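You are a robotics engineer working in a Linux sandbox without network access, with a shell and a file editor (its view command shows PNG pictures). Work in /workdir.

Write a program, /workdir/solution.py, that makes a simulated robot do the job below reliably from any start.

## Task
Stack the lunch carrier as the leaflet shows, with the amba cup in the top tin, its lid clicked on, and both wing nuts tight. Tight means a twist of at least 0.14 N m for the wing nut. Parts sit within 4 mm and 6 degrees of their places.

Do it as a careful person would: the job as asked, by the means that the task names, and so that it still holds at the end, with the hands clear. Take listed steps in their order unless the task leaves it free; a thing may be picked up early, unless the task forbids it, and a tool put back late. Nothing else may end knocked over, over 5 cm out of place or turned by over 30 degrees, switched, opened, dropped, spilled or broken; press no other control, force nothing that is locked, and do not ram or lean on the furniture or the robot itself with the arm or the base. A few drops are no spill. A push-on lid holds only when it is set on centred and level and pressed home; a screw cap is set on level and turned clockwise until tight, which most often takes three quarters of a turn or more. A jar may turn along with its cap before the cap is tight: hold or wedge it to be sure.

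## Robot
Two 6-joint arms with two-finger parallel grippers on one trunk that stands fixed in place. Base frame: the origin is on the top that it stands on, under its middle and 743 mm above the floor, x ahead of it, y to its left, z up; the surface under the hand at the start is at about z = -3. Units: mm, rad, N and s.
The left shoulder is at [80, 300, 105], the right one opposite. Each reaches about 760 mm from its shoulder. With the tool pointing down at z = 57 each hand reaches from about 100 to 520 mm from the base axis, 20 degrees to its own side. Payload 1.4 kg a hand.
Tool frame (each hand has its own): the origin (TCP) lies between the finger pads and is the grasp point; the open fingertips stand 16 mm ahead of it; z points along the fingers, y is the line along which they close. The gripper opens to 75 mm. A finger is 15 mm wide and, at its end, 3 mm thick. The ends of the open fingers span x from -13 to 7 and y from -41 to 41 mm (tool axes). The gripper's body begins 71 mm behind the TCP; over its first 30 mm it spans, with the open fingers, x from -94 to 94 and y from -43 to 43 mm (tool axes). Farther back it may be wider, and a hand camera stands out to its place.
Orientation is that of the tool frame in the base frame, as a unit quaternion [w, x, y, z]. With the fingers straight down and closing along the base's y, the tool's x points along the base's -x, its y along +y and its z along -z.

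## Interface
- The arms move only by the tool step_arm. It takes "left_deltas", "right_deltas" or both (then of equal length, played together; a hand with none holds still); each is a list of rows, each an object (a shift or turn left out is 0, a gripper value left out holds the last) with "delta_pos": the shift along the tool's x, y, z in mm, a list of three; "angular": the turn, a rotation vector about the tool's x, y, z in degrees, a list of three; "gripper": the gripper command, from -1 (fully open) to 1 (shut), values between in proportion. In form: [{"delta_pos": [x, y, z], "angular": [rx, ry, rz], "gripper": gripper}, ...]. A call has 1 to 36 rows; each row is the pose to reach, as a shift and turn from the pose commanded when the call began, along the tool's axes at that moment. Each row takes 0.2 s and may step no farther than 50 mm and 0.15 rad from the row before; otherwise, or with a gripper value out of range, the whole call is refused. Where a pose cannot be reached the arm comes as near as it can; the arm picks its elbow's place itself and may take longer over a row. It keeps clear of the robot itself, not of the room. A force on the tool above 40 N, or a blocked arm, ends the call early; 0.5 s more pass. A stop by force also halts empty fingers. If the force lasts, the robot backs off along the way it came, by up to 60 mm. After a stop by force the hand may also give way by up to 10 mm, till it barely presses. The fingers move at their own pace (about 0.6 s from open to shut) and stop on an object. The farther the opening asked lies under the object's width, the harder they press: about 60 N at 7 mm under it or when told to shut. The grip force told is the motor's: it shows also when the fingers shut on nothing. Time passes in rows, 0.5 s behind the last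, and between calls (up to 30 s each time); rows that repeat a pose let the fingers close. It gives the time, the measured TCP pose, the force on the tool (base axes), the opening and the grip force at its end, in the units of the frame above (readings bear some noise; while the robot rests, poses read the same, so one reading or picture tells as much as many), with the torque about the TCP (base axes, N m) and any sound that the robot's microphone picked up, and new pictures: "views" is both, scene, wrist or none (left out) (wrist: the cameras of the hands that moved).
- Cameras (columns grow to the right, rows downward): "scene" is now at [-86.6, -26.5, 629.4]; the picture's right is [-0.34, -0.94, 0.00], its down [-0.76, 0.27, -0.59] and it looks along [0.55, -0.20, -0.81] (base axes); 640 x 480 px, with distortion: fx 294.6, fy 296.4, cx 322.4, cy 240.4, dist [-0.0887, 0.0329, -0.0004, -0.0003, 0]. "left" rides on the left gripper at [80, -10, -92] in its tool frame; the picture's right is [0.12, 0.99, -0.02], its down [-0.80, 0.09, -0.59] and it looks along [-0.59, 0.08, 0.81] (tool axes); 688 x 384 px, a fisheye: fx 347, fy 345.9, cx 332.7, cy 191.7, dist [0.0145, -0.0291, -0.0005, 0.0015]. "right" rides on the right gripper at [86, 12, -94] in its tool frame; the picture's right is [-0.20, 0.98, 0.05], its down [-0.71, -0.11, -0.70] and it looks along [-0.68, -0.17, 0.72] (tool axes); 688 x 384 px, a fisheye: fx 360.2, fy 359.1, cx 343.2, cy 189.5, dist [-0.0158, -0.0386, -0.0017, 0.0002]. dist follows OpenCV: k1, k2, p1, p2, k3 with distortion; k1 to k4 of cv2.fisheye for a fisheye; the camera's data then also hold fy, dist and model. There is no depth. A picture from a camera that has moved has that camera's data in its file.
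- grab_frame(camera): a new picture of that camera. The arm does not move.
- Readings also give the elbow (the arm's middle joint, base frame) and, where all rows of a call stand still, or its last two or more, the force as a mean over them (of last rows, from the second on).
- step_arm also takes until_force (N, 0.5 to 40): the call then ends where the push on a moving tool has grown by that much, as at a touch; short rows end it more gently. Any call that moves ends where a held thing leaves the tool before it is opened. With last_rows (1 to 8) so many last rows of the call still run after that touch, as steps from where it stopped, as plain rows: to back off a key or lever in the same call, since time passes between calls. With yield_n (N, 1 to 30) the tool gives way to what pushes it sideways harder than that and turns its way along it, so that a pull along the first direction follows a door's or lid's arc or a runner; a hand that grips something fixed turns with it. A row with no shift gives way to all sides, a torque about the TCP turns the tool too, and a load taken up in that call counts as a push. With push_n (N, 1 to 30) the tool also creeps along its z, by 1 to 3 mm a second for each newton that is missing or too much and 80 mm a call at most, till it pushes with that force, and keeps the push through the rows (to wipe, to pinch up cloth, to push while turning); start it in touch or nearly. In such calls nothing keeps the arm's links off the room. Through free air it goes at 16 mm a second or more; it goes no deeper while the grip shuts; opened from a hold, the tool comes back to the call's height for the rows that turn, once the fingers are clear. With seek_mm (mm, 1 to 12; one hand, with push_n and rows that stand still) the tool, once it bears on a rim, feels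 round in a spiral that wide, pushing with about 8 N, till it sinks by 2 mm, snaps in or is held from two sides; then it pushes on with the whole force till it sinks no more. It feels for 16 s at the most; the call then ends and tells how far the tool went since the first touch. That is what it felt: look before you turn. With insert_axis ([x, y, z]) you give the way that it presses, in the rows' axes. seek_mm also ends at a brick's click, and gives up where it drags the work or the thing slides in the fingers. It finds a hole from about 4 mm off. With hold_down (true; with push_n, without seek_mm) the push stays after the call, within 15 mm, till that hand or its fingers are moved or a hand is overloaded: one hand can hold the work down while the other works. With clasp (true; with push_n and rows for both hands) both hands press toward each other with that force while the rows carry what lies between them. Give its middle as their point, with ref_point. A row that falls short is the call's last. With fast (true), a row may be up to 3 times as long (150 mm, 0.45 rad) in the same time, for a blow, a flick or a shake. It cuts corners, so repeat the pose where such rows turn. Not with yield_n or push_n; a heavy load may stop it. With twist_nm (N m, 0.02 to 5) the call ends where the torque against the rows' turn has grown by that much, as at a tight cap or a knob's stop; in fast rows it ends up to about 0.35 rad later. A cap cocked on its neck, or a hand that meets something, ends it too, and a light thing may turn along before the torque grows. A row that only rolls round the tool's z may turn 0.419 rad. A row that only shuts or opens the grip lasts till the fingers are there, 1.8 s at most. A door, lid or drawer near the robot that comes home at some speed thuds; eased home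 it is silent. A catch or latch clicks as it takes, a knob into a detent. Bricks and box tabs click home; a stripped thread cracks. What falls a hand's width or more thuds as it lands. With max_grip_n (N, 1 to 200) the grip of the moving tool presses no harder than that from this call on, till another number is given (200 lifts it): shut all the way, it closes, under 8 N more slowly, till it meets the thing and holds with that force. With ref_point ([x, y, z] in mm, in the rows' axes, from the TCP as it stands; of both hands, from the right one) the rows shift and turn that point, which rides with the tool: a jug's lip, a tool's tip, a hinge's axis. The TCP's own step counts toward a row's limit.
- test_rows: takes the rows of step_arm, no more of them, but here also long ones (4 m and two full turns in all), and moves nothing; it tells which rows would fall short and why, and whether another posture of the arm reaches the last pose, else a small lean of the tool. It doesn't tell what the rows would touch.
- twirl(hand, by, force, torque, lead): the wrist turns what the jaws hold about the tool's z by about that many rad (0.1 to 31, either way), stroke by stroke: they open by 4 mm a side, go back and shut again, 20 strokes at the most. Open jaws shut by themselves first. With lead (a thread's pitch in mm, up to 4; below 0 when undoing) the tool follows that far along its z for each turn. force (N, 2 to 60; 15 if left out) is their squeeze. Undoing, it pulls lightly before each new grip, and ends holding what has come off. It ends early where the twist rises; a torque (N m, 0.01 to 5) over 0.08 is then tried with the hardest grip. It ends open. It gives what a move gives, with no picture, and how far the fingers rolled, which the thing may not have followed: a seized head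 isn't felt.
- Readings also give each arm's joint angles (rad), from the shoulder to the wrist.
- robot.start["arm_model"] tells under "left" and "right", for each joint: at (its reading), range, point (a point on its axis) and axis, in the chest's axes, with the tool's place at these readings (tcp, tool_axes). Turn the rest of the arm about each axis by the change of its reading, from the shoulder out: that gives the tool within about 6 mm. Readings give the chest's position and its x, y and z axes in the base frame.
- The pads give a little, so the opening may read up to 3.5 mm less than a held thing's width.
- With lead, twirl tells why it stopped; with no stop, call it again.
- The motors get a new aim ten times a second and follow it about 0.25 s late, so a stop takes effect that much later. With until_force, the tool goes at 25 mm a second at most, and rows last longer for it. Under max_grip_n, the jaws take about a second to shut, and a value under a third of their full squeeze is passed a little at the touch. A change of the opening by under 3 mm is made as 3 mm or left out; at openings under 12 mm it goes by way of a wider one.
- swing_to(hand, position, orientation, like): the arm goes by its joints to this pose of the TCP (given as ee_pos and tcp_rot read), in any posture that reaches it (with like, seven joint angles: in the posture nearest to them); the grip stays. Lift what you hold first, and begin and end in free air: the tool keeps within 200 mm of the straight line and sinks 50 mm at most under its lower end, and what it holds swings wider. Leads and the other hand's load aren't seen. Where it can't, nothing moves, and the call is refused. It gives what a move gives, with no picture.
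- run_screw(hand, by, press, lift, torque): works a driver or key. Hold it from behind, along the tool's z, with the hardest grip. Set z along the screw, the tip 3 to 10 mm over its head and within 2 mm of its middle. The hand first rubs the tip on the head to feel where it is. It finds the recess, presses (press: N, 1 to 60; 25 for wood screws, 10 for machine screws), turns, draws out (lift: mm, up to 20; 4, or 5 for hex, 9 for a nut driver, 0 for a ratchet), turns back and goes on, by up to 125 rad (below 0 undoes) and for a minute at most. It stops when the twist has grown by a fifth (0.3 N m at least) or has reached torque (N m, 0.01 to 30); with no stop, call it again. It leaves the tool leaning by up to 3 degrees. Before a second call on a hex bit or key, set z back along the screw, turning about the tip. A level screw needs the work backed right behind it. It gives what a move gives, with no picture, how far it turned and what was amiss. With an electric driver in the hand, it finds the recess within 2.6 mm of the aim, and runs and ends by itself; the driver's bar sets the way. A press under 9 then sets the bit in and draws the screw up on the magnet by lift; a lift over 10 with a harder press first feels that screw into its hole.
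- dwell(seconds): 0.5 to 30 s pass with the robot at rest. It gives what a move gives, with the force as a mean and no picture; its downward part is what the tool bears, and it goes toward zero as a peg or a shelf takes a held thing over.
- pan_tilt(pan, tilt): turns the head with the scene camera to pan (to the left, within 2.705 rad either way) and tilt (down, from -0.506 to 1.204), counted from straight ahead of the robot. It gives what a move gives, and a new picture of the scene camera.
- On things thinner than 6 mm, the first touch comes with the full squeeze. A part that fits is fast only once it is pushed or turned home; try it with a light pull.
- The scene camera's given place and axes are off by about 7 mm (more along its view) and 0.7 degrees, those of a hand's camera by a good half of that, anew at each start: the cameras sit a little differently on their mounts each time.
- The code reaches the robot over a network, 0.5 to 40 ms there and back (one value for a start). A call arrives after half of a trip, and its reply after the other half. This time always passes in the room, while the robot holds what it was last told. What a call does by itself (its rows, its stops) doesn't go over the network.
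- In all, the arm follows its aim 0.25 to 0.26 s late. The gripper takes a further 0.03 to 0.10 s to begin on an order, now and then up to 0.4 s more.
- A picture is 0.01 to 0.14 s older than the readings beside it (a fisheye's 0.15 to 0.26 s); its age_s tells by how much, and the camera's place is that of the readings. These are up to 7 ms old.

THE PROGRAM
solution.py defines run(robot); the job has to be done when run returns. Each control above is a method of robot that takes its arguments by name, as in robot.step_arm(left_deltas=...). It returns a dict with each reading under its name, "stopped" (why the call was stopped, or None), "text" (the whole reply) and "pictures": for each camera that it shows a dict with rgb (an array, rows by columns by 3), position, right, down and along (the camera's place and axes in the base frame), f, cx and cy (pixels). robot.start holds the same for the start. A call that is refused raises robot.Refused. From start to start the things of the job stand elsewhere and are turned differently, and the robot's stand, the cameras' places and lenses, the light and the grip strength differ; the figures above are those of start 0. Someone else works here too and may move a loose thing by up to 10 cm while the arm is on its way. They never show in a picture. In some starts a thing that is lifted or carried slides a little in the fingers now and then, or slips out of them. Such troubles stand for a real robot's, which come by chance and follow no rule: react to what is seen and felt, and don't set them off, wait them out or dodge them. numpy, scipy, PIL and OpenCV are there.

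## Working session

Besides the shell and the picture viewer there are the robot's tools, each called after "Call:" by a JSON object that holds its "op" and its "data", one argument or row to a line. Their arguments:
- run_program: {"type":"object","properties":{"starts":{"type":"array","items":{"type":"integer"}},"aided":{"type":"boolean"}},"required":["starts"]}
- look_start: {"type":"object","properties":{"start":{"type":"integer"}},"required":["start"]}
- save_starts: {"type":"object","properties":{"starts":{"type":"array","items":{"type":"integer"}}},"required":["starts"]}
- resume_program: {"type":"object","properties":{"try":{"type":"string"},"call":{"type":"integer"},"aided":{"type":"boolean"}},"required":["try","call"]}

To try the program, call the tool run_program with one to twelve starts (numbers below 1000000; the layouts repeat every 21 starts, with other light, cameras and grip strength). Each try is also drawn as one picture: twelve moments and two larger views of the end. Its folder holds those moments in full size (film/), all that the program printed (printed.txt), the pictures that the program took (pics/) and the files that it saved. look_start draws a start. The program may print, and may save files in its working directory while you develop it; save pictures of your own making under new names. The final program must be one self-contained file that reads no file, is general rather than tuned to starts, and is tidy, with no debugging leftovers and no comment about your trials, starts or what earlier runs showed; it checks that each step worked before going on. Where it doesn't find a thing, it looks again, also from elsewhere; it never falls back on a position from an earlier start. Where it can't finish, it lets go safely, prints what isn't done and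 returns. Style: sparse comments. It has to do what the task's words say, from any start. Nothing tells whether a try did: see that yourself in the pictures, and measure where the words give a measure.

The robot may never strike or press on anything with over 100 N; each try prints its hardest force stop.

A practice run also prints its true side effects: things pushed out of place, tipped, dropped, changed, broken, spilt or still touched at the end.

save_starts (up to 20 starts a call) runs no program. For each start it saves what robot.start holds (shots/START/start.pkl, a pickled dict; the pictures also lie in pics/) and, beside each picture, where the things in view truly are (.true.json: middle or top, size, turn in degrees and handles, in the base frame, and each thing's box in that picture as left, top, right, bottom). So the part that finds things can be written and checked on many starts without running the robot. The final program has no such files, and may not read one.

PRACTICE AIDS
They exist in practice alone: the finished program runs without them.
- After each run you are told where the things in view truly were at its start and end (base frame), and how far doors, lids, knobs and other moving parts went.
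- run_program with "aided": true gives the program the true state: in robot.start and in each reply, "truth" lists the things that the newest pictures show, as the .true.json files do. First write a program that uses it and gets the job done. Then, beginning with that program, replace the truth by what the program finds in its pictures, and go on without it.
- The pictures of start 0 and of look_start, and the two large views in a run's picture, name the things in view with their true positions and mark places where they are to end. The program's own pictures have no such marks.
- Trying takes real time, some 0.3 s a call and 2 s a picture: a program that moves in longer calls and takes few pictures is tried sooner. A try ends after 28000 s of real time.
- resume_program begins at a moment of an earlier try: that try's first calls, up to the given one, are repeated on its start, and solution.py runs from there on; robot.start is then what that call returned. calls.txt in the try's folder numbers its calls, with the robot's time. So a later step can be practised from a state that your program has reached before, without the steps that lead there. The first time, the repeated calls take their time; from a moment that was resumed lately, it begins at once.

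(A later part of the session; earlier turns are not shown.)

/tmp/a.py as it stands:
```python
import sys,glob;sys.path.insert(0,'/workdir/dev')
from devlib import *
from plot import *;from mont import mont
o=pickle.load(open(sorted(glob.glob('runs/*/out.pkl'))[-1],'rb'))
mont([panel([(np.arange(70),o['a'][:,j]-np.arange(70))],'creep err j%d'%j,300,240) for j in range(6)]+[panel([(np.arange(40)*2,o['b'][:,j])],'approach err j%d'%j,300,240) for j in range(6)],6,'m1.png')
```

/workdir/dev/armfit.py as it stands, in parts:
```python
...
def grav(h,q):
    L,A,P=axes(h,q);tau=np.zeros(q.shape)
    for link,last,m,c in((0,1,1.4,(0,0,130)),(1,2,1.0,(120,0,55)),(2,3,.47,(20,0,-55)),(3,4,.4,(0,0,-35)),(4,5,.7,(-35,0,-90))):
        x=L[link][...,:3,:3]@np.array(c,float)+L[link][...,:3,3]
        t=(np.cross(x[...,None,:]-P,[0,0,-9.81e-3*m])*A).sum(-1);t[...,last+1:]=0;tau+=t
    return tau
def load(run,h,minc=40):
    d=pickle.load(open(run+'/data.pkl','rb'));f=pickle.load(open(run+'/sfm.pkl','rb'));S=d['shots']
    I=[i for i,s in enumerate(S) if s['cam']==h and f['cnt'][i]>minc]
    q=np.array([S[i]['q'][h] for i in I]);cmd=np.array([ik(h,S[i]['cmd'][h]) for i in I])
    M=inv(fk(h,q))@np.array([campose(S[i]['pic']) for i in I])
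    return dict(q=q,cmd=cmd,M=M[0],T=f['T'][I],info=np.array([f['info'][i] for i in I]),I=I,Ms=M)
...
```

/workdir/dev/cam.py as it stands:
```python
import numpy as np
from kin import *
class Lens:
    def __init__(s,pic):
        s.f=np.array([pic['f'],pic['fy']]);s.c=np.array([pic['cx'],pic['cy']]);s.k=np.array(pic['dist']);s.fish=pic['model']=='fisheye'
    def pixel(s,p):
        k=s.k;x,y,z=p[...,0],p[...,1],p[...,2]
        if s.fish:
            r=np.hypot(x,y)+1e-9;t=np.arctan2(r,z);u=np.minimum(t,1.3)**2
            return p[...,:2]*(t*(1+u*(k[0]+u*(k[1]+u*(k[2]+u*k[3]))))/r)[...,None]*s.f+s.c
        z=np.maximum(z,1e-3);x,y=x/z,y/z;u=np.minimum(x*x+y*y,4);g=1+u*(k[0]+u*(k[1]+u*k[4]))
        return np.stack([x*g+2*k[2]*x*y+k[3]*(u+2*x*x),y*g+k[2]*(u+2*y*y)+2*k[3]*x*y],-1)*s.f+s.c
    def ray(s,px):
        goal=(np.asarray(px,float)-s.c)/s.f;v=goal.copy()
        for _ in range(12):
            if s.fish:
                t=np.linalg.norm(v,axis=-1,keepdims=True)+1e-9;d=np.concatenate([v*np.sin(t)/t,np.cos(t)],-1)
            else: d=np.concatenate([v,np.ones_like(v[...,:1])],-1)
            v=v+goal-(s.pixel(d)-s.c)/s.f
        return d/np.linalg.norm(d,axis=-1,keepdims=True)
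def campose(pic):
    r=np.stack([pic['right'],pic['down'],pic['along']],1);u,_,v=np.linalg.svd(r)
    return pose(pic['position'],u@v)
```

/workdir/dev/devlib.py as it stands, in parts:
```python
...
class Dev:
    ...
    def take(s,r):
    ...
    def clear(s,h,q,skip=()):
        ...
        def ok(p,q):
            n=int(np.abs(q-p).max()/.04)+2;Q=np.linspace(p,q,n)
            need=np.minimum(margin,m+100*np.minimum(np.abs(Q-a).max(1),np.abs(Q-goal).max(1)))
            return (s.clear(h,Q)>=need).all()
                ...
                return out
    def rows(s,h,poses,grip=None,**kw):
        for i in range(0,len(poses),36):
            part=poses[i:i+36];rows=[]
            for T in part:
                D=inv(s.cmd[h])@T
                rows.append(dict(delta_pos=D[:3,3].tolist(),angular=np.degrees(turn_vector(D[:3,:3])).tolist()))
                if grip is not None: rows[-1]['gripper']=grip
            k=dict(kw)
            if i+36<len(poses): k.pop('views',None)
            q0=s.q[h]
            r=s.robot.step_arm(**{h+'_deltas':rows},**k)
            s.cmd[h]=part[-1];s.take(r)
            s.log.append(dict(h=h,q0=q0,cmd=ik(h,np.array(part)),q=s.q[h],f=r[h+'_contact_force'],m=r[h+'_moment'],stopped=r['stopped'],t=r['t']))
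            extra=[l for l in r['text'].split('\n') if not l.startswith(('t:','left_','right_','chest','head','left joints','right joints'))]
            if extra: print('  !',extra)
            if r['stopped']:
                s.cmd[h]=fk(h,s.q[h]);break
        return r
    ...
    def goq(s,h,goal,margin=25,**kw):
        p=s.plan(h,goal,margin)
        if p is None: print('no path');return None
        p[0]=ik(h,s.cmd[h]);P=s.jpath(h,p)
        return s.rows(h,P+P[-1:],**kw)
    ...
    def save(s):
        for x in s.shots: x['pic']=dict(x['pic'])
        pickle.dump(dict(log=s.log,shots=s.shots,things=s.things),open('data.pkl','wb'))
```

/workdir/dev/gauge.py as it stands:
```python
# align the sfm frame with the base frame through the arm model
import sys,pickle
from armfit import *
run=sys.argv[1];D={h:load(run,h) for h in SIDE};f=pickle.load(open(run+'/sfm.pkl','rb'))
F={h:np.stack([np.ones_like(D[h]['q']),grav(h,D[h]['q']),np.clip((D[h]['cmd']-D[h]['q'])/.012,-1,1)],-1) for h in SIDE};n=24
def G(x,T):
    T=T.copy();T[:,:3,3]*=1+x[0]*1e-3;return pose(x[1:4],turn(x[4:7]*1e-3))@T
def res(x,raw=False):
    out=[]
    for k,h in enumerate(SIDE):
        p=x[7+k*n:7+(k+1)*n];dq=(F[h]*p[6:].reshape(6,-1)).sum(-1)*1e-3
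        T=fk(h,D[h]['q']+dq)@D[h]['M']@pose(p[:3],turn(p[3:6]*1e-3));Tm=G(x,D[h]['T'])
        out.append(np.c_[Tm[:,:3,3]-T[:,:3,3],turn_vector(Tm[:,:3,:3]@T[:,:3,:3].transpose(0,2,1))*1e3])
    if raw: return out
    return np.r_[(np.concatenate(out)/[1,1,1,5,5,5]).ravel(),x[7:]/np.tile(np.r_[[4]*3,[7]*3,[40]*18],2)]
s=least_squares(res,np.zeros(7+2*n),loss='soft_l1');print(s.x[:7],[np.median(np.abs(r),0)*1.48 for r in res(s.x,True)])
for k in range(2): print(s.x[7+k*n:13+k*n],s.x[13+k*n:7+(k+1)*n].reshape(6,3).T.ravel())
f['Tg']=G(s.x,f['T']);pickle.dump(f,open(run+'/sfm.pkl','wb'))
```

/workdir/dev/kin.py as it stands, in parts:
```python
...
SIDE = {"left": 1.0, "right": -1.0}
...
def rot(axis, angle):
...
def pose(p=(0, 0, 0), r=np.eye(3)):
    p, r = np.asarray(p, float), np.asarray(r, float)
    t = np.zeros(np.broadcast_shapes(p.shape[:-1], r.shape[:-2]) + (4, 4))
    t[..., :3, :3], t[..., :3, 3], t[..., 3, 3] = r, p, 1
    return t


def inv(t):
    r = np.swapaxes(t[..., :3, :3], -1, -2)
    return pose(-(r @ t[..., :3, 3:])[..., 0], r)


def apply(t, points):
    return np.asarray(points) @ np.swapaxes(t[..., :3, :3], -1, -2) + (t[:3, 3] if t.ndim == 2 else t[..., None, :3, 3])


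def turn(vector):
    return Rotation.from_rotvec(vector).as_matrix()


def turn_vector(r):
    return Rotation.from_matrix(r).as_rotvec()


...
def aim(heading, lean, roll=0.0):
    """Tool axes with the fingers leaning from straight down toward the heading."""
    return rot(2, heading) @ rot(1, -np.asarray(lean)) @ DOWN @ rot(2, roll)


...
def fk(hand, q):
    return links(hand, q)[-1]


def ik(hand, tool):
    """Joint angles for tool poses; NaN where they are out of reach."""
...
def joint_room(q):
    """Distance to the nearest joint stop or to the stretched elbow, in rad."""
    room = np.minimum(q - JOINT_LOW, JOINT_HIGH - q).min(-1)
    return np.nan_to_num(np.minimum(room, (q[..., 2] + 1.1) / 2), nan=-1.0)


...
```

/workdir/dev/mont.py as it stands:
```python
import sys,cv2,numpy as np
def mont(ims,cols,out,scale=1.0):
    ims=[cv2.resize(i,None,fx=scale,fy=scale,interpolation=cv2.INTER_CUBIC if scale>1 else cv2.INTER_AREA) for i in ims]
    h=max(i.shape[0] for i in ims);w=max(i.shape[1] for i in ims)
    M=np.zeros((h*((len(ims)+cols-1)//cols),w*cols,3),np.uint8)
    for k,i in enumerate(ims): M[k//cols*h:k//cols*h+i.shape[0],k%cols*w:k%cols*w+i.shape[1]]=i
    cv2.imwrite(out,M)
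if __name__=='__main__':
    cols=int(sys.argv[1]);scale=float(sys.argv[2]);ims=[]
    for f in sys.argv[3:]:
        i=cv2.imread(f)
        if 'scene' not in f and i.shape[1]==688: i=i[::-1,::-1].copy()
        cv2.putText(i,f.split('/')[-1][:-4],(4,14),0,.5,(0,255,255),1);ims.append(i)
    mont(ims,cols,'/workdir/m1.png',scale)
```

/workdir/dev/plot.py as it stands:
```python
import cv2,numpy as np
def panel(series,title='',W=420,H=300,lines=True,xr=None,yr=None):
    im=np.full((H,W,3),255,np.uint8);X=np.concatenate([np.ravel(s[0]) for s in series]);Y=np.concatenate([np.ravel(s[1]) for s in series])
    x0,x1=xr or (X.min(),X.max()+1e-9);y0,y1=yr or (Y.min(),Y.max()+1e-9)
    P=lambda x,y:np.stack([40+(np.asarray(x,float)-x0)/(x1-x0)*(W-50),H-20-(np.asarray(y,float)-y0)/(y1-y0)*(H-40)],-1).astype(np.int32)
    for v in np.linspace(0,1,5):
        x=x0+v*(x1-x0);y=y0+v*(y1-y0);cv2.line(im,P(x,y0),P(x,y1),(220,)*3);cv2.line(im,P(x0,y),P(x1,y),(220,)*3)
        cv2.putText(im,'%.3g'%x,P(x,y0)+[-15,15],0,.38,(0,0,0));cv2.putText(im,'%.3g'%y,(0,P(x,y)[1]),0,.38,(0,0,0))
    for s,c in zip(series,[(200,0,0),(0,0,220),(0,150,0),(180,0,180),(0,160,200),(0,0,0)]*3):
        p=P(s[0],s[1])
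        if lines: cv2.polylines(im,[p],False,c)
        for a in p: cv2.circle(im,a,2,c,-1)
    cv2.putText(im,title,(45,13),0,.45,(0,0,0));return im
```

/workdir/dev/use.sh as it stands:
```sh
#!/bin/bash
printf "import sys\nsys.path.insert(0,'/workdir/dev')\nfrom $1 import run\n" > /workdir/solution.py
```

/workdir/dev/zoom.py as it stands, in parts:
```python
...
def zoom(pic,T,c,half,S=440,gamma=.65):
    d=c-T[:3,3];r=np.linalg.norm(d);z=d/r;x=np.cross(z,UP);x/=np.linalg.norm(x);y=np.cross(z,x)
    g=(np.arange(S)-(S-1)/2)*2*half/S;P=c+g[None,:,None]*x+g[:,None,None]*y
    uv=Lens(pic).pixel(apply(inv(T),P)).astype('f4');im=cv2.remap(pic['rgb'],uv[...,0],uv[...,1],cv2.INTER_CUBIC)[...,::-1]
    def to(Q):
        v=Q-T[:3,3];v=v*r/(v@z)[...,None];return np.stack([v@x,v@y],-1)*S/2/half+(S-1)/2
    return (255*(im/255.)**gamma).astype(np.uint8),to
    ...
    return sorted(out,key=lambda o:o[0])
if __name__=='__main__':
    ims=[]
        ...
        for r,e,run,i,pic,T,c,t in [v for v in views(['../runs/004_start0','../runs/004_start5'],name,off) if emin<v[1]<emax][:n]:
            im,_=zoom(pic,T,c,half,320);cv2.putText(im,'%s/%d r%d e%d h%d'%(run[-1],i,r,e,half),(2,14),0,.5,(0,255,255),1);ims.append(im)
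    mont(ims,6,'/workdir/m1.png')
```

Call:
{"op": "run_program", "data": {
  "starts": [0],
  "aided": true
}}

```text
start 0: the program crashed; ended at 141 s after 108 calls; force stops 0; side effects: none; picture: runs/007_start0/film.png
truly, at the start (base frame, mm): carrier frame middle [389.0, -166.0, 101.0], turned -27.0 degrees; red stew tin middle [453.0, 50.0, 19.0], turned -103.0 degrees; green dolma tin middle [294.0, 18.0, 19.0], turned -83.0 degrees; blue rice tin middle [502.0, 197.0, 19.0], turned 94.0 degrees; cream salad tin middle [173.0, 193.0, 19.0], turned -84.0 degrees; amba cup middle [149.0, -530.0, 10.0], turned -32.0 degrees; steel carrier lid middle [401.0, -368.0, 11.0], turned 169.0 degrees; carrier handle middle [221.0, -268.0, 21.0], turned -104.0 degrees; yellow cup lid middle [210.0, -634.0, 2.0], turned -6.0 degrees; wing nut middle [268.0, -481.0, 3.0], turned 62.0 degrees; wing nut middle [320.0, -497.0, 3.0], turned -64.0 degrees; peg block middle [418.0, -512.0, 18.0], turned -112.0 degrees; lunch carrier leaflet middle [637.0, -207.0, 132.0], turned -85.0 degrees
truly, at the end (base frame, mm): carrier frame middle [389.0, -166.0, 101.0], turned -27.0 degrees; red stew tin middle [453.0, 50.0, 19.0], turned -103.0 degrees; green dolma tin middle [294.0, 18.0, 19.0], turned -83.0 degrees; blue rice tin middle [502.0, 197.0, 19.0], turned 94.0 degrees; cream salad tin middle [173.0, 193.0, 19.0], turned -84.0 degrees; amba cup middle [149.0, -530.0, 10.0], turned -32.0 degrees; steel carrier lid middle [401.0, -368.0, 11.0], turned 169.0 degrees; carrier handle middle [221.0, -268.0, 21.0], turned -104.0 degrees; yellow cup lid middle [210.0, -634.0, 2.0], turned -6.0 degrees; wing nut middle [268.0, -481.0, 3.0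], turned 62.0 degrees; wing nut middle [320.0, -497.0, 3.0], turned -64.0 degrees; peg block middle [418.0, -512.0, 18.0], turned -112.0 degrees; lunch carrier leaflet middle [637.0, -207.0, 132.0], turned -85.0 degrees
1 0 [ -7.1 -16.8 -16.5  22.3 -20.6 -21.5] [3.3 3.5 3.1 2.1 2.3 3.3]
4 0 [ -7.5 -10.  -14.4  17.8 -14.7 -15.8] [2.6 2.4 3.5 2.8 1.9 2.9]
16 0 [ -6.9 -12.  -13.6  16.2 -12.4 -14.3] [2.5 2.4 2.7 1.7 1.8 2.3]
4 6 [ -5.9 -11.8 -13.3  15.9 -12.4 -13. ] [2.  2.2 3.6 4.2 2.3 1.7]
hold [ -6.4 -11.9 -14.6  18.6 -10.8 -10. ]
hold [ -6.4 -11.9 -14.6  18.6 -10.8 -10. ]
hold [ -6.4 -11.9 -14.6  18.6 -10.8 -10. ]
Traceback (most recent call last):
  File "/workdir/dev/exp_fric.py", line 18, in run
    q1=q0+sg*.002*k;D.rows(h,[fk(h,q1-sg*.05)]*3+[fk(h,q1-sg*.05*(1-(i+1)/4)) for i in range(4)]);R.append((D.q[h]-q1)*1e3*sg)
                    ~~~~~~^^^^^^^^^^^^^^^^^^^^^^^^^^^^^^^^^^^^^^^^^^^^^^^^^^^^^^^^^^^^^^^^^^^^^^^
  File "/workdir/dev/devlib.py", line 91, in rows
    r=s.robot.step_arm(**{h+'_deltas':rows},**k)
Refused: row 1 steps farther than a row can; nothing moved
```

```bash
cd /workdir; python3 /tmp/a.py
```

```text
Traceback (most recent call last):
  File "/tmp/a.py", line 5, in <module>
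    mont([panel([(np.arange(70),o['a'][:,j]-np.arange(70))],'creep err j%d'%j,300,240) for j in range(6)]+[panel([(np.arange(40)*2,o['b'][:,j])],'approach err j%d'%j,300,240) for j in range(6)],6,'m1.png')
                                ~^^^^^
KeyError: 'a'
```

View /workdir/m1.png

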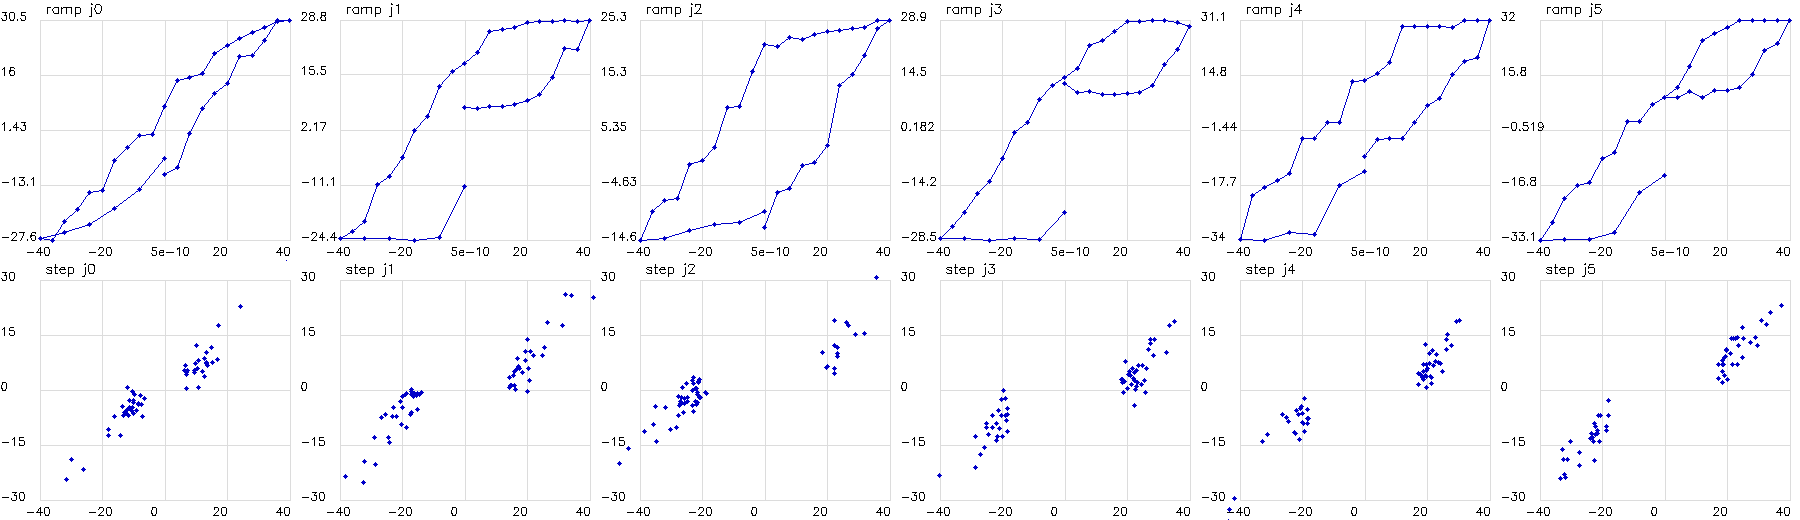

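```bash
cd /workdir; python3 - <<'E'
s=open('dev/devlib.py').read()
s=s.replace("""    def rows(s,h,poses,grip=None,**kw):
""","""    def rows(s,h,poses,grip=None,**kw):
        P=[];A=s.cmd[h]
        for T in poses:
            w=turn_vector(T[:3,:3]@A[:3,:3].T);d=T[:3,3]-A[:3,3];n=int(max(np.linalg.norm(d)/48,np.linalg.norm(w)/.145))+1
            P+=[pose(A[:3,3]+d*k/n,turn(w*k/n)@A[:3,:3]) for k in range(1,n+1)];A=T
        poses=P
""")
open('dev/devlib.py','w').write(s)
E
cat > dev/exp_fric.py <<'E'
from devlib import *
def run(robot):
    D=Dev(robot);h='left';out={}
    D.take(robot.pan_tilt(pan=0,tilt=.9))
    q0=ik(h,pose([380,330,240],aim(.1,.6,.2)))
    sg=np.array([1,1,1,-1,1,1]);D.goq(h,q0-sg*.1)
    R=[];D.rows(h,[fk(h,q0)])
    for k in range(70): D.rows(h,[fk(h,q0+sg*.001*k)]);R.append((D.q[h]-q0)*1e3*sg)
    out['a']=np.array(R);R=[];q1=q0+sg*.1
    for k in range(70): D.rows(h,[fk(h,q1+sg*.0002*k)]);R.append((D.q[h]-q1)*1e3*sg)
    out['b']=np.array(R);R=[];q1=D.q[h].copy()
    for k in range(70): D.rows(h,[fk(h,q1+sg*.002*(k%2))]);R.append(np.r_[(D.q[h]-q1)*1e3*sg,D.last[h+'_contact_force']])
    out['c']=np.array(R)
    pickle.dump(out,open('out.pkl','wb'))
E
cat > /tmp/a.py <<'E'
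import sys,glob;sys.path.insert(0,'/workdir/dev')
from devlib import *
from plot import *;from mont import mont
o=pickle.load(open(sorted(glob.glob('runs/*/out.pkl'))[-1],'rb'));k=np.arange(70)
mont([panel([(k,o['a'][:,j]-k)],'1 mrad steps, err j%d'%j,260,200) for j in range(6)]+[panel([(k,o['b'][:,j])],'.2 steps pos j%d'%j,260,200) for j in range(6)]+[panel([(k,o['c'][:,j])],'centre wiggle j%d'%j,260,200) for j in range(6)],6,'m1.png')
print(o['c'][:,6:].std(0))
E
```

```text
(no output)
```

Call:
{"op": "run_program", "data": {
  "starts": [0],
  "aided": true
}}

```text
start 0: the program ran to its end; ended at 155 s after 213 calls; force stops 0; side effects: none; picture: runs/008_start0/film.png
truly, at the start (base frame, mm): carrier frame middle [389.0, -166.0, 101.0], turned -27.0 degrees; red stew tin middle [453.0, 50.0, 19.0], turned -103.0 degrees; green dolma tin middle [294.0, 18.0, 19.0], turned -83.0 degrees; blue rice tin middle [502.0, 197.0, 19.0], turned 94.0 degrees; cream salad tin middle [173.0, 193.0, 19.0], turned -84.0 degrees; amba cup middle [149.0, -530.0, 10.0], turned -32.0 degrees; steel carrier lid middle [401.0, -368.0, 11.0], turned 169.0 degrees; carrier handle middle [221.0, -268.0, 21.0], turned -104.0 degrees; yellow cup lid middle [210.0, -634.0, 2.0], turned -6.0 degrees; wing nut middle [268.0, -481.0, 3.0], turned 62.0 degrees; wing nut middle [320.0, -497.0, 3.0], turned -64.0 degrees; peg block middle [418.0, -512.0, 18.0], turned -112.0 degrees; lunch carrier leaflet middle [637.0, -207.0, 132.0], turned -85.0 degrees
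truly, at the end (base frame, mm): carrier frame middle [389.0, -166.0, 101.0], turned -27.0 degrees; red stew tin middle [453.0, 50.0, 19.0], turned -103.0 degrees; green dolma tin middle [294.0, 18.0, 19.0], turned -83.0 degrees; blue rice tin middle [502.0, 197.0, 19.0], turned 94.0 degrees; cream salad tin middle [173.0, 193.0, 19.0], turned -84.0 degrees; amba cup middle [149.0, -530.0, 10.0], turned -32.0 degrees; steel carrier lid middle [401.0, -368.0, 11.0], turned 169.0 degrees; carrier handle middle [221.0, -268.0, 21.0], turned -104.0 degrees; yellow cup lid middle [210.0, -634.0, 2.0], turned -6.0 degrees; wing nut middle [268.0, -481.0, 3.0], turned 62.0 degrees; wing nut middle [320.0, -497.0, 3.0], turned -64.0 degrees; peg block middle [418.0, -512.0, 18.0], turned -112.0 degrees; lunch carrier leaflet middle [637.0, -207.0, 132.0], turned -85.0 degrees
```

```bash
cd /workdir; python3 /tmp/a.py
```

```text
[1.02 0.52 0.85]
```

View /workdir/m1.png

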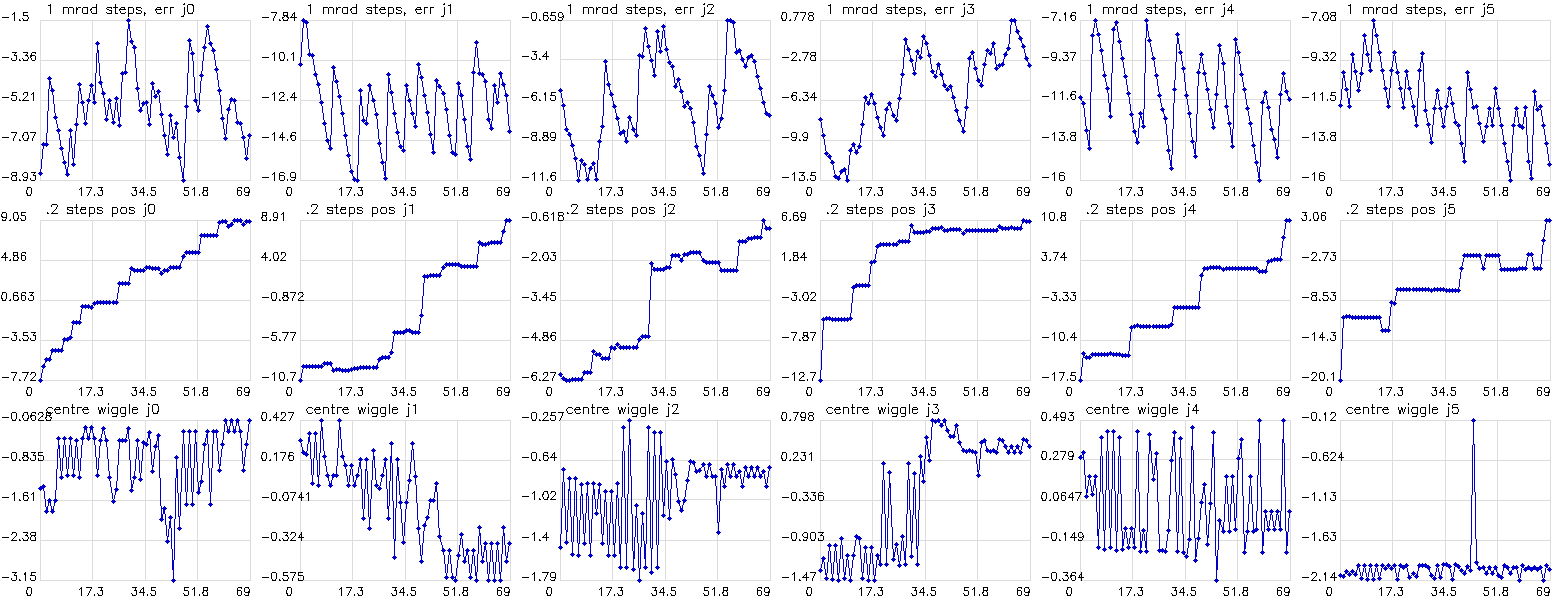

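```bash
cd /workdir; cat >> dev/gauge.py <<'E'
pickle.dump({h:dict(M=D[h]['M']@pose(s.x[7+k*n:10+k*n],turn(s.x[10+k*n:13+k*n]*1e-3)),J=s.x[13+k*n:7+(k+1)*n].reshape(6,3)*1e-3) for k,h in enumerate(SIDE)},open(run+'/cal.pkl','wb'))
E
cd dev; python3 gauge.py ../runs/004_start0 >/dev/null; python3 gauge.py ../runs/004_start5 >/dev/null; cd ..
cat > dev/exp_close.py <<'E'
from devlib import *
from armfit import grav
def run(robot):
    D=Dev(robot);cal=pickle.load(open('/workdir/runs/004_start0/cal.pkl','rb'));rng=np.random.default_rng(1)
    def tq(h,T):
        q=ik(h,T);return q-cal[h]['J'][:,0]-cal[h]['J'][:,1]*grav(h,q)
    def lookpose(h,c,eye,want=None,margin=8):
        # tool poses whose camera is at eye and sees c in the free part of the picture
        z=(c-eye)/np.linalg.norm(c-eye);x=np.cross(z,[.01,0,1]);x/=np.linalg.norm(x);R=np.stack([x,np.cross(z,x),z],1)
        n=600;R=R@rot(2,rng.uniform(-np.pi,np.pi,n))@rot(0,rng.uniform(-.35,-.12,n))@rot(1,rng.uniform(-.3,.3,n))
        T=pose(eye,R)@inv(cal[h]['M']);q=ik(h,T);ok=joint_room(q)>.14
        if not ok.any(): return None
        T,q=T[ok],q[ok];cl=D.clear(h,q);k=np.argmax(np.minimum(cl,20)-np.abs(q-D.q[h]).sum(1))
        return tq(h,T[k]) if cl[k]>margin else None
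    def look(h,c,dist,az,el,tag):
        eye=c+dist*np.array([np.cos(az)*np.cos(el),np.sin(az)*np.cos(el),np.sin(el)]);q=lookpose(h,c,eye)
        if q is None: return False
        if D.goq(h,q,views='wrist') is None: return False
        D.shots[-1]['tag']=tag;return True
    for pan in(-.7,.5): D.take(robot.pan_tilt(pan=pan,tilt=.9))
    D.goq('right',ik('right',pose([300,-380,260],aim(0,.7))))
    for roll,g in((0,-1),(0,1),(np.pi/2,-1),(np.pi/2,1),(-np.pi/2,1)):
        T=pose([290,120,310],aim(-.7,.9,roll));D.goq('left',tq('left',T),grip=g)
        c=apply(T,[0,0,-60]);y=aim(-.7,.9)[:,1]
        for dist in(230,260,300):
            q=lookpose('right',c,c-y*dist+[-20,-20,0])
            if q is not None: break
        if q is not None: D.goq('right',q,views='wrist',grip=-1);D.shots[-1]['tag']='hand'
    D.goq('left',ik('left',pose([300,380,260],aim(0,.7))),grip=-1)
    for h,n,off,dist in(('right','nut0',0,90),('right','nut1',0,90),('right','amba cup',0,100),('right','yellow cup lid',0,100),('right','steel carrier lid',0,140),('right','carrier handle',0,160),('right','carrier frame',-95,170),('right','carrier frame',95,100),('left','cream salad tin',0,150),('left','green dolma tin',0,150)):
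        t=D.things[n];c=np.array(t['centre'],float)+[0,0,off]
        if off>0: c+=rot(2,np.radians(t['yaw']))@[-63,0,0]
        for el in(.12,.25,.5,.8,1.1,1.45):
            for k in range(60):
                if look(h,c,dist+k*1.5,rng.uniform(-np.pi,np.pi),el+k*.002,n): break
    D.save()
E
dev/use.sh exp_close
```

```text
(no output)
```

Call:
{"op": "run_program", "data": {
  "starts": [0],
  "aided": true
}}

```text
start 0: the program ran to its end; ended at 372 s after 80 calls; force stops 0; side effects: none; picture: runs/009_start0/film.png
truly, at the start (base frame, mm): carrier frame middle [389.0, -166.0, 101.0], turned -27.0 degrees; red stew tin middle [453.0, 50.0, 19.0], turned -103.0 degrees; green dolma tin middle [294.0, 18.0, 19.0], turned -83.0 degrees; blue rice tin middle [502.0, 197.0, 19.0], turned 94.0 degrees; cream salad tin middle [173.0, 193.0, 19.0], turned -84.0 degrees; amba cup middle [149.0, -530.0, 10.0], turned -32.0 degrees; steel carrier lid middle [401.0, -368.0, 11.0], turned 169.0 degrees; carrier handle middle [221.0, -268.0, 21.0], turned -104.0 degrees; yellow cup lid middle [210.0, -634.0, 2.0], turned -6.0 degrees; wing nut middle [268.0, -481.0, 3.0], turned 62.0 degrees; wing nut middle [320.0, -497.0, 3.0], turned -64.0 degrees; peg block middle [418.0, -512.0, 18.0], turned -112.0 degrees; lunch carrier leaflet middle [637.0, -207.0, 132.0], turned -85.0 degrees
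truly, at the end (base frame, mm): carrier frame middle [389.0, -166.0, 101.0], turned -27.0 degrees; red stew tin middle [453.0, 50.0, 19.0], turned -103.0 degrees; green dolma tin middle [294.0, 18.0, 19.0], turned -83.0 degrees; blue rice tin middle [502.0, 197.0, 19.0], turned 94.0 degrees; cream salad tin middle [173.0, 193.0, 19.0], turned -84.0 degrees; steel carrier lid middle [404.0, -365.0, 11.0], turned 170.0 degrees; carrier handle middle [221.0, -268.0, 21.0], turned -104.0 degrees; wing nut middle [268.0, -481.0, 3.0], turned 62.0 degrees; lunch carrier leaflet middle [637.0, -207.0, 132.0], turned -85.0 degrees; peg block middle [418.0, -512.0, 18.0], turned -112.0 degrees
```

```bash
cd /workdir/dev; cat > /tmp/h.py <<'E'
import sys;sys.path.insert(0,'/workdir/dev')
from zoom import *
from armfit import grav
d=pickle.load(open('../runs/009_start0/data.pkl','rb'));cal=pickle.load(open('../runs/004_start0/cal.pkl','rb'))
def tool(h,s):
    q=s['q'][h];F=np.stack([np.ones(6),grav(h,q),np.clip((ik(h,s['cmd'][h])-q)/.012,-1,1)],-1);return fk(h,q+(F*cal[h]['J']).sum(1))
if __name__=='__main__':
  ims=[]
  for s in d['shots']:
    if s.get('tag')!='hand': continue
    C=inv(tool('left',s))@tool('right',s)@cal['right']['M'];ax=int(np.argmax(np.abs(C[:2,3])));S=600
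    g=(np.arange(S)-300)*.45;P=np.zeros((S,S,3));P[...,1-ax]=g[None];P[...,2]=g[:,None]-90
    if ax==1 and s['gap']['left']>50: P[...,1]=np.sign(C[1,3])*40
    uv=Lens(s['pic']).pixel(apply(inv(C),P)).astype('f4');im=cv2.remap(s['pic']['rgb'],uv[...,0],uv[...,1],cv2.INTER_CUBIC)[...,::-1];im=(255*(im/255.)**.5).astype(np.uint8).copy()
    for v in range(-120,121,20):
        u=int(300+v/.45);cv2.putText(im,str(v),(u-10,595),0,.35,(0,0,255))
        for w in range(-220,41,20):
            y=int(300+(w+90)/.45);cv2.circle(im,(u,y),1,(0,255,255),-1);cv2.putText(im,str(w),(0,y+3),0,.35,(0,0,255))
    cv2.putText(im,'eye %s'%C[:3,3].round(),(40,14),0,.5,(0,0,255));ims.append(im)
  mont(ims,3,'/workdir/m1.png')
E
cp /tmp/h.py hand_view.py; python3 hand_view.py
```

```text
(no output)
```

View /workdir/m1.png

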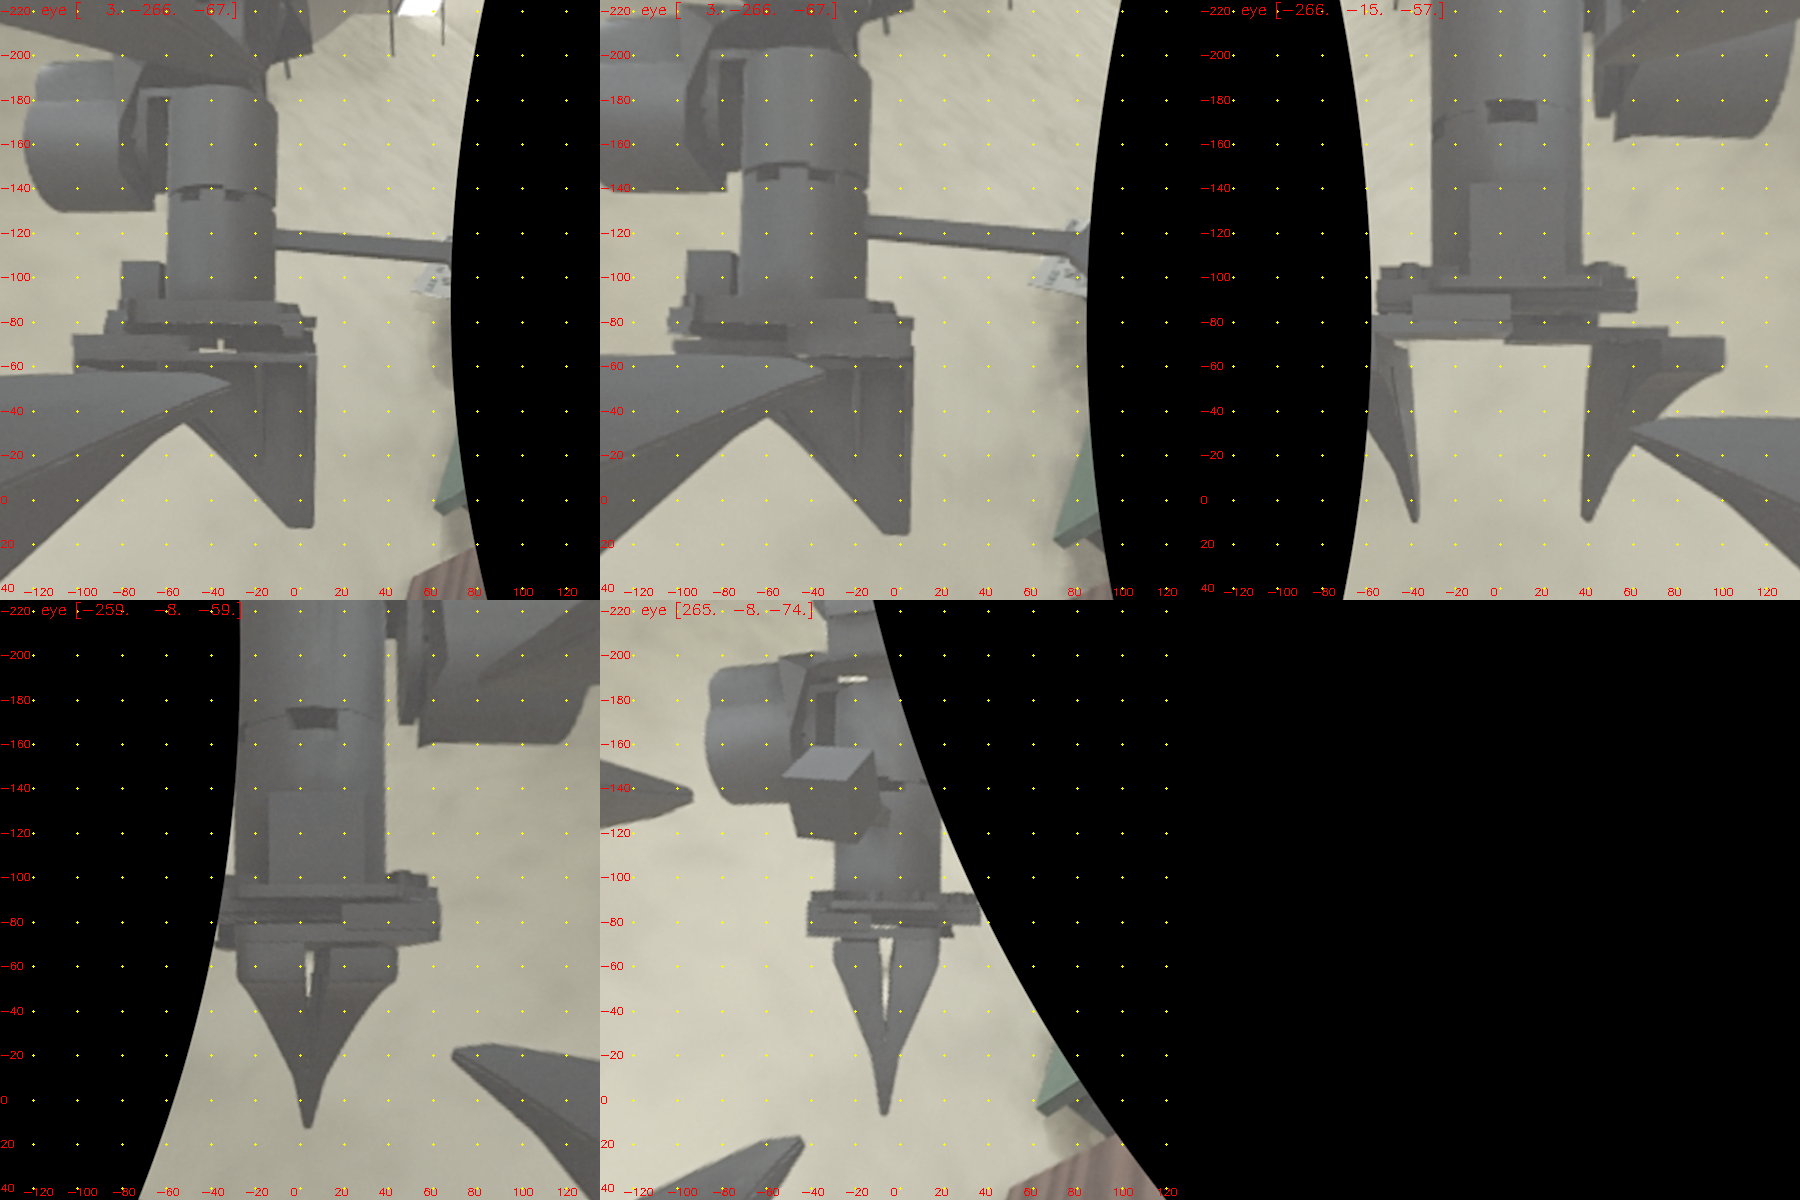

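```bash
cd /workdir/dev; cat > /tmp/c.py <<'E'
import sys;sys.path.insert(0,'/workdir/dev')
from hand_view import *
H={'nut0':20,'nut1':20,'amba cup':30,'yellow cup lid':30,'steel carrier lid':64,'carrier handle':80,'carrier frame':80,'cream salad tin':80,'green dolma tin':80}
ims=[];k=.9386
for i,s in enumerate(d['shots']):
    n=s.get('tag')
    if n not in H or not eval(sys.argv[1]): continue
    T=tool(s['cam'],s)@cal[s['cam']]['M'];t=d['things'][n];c=np.array(t['centre'],float);half=H[n]
    if 'frame' in n:
        a=c+[0,0,-95];b=c+[0,0,95]+rot(2,np.radians(t['yaw']))@[-63,0,0];u=[Lens(s['pic']).pixel(apply(inv(T),x)) for x in(a,b)]
        c,half=(b,20) if np.linalg.norm(b-T[:3,3])<170 and abs(u[1][0]-340)<150 and 0<u[1][1]<200 else (a,80)
    im,_=zoom(s['pic'],T,c,half*k,320);v=T[:3,3]-c
    cv2.putText(im,'%d r%d e%d h%d'%(i,np.linalg.norm(v),np.degrees(np.arcsin(v[2]/np.linalg.norm(v))),half),(2,14),0,.5,(0,255,255),1);ims.append(im)
mont(ims,6,'/workdir/m1.png')
E
python3 /tmp/c.py "n in('nut0','nut1','amba cup','yellow cup lid','steel carrier lid','carrier handle')"; cp ../m1.png ../m2.png;python3 /tmp/c.py "'tin' in n or 'frame' in n"
```

```text
(no output)
```

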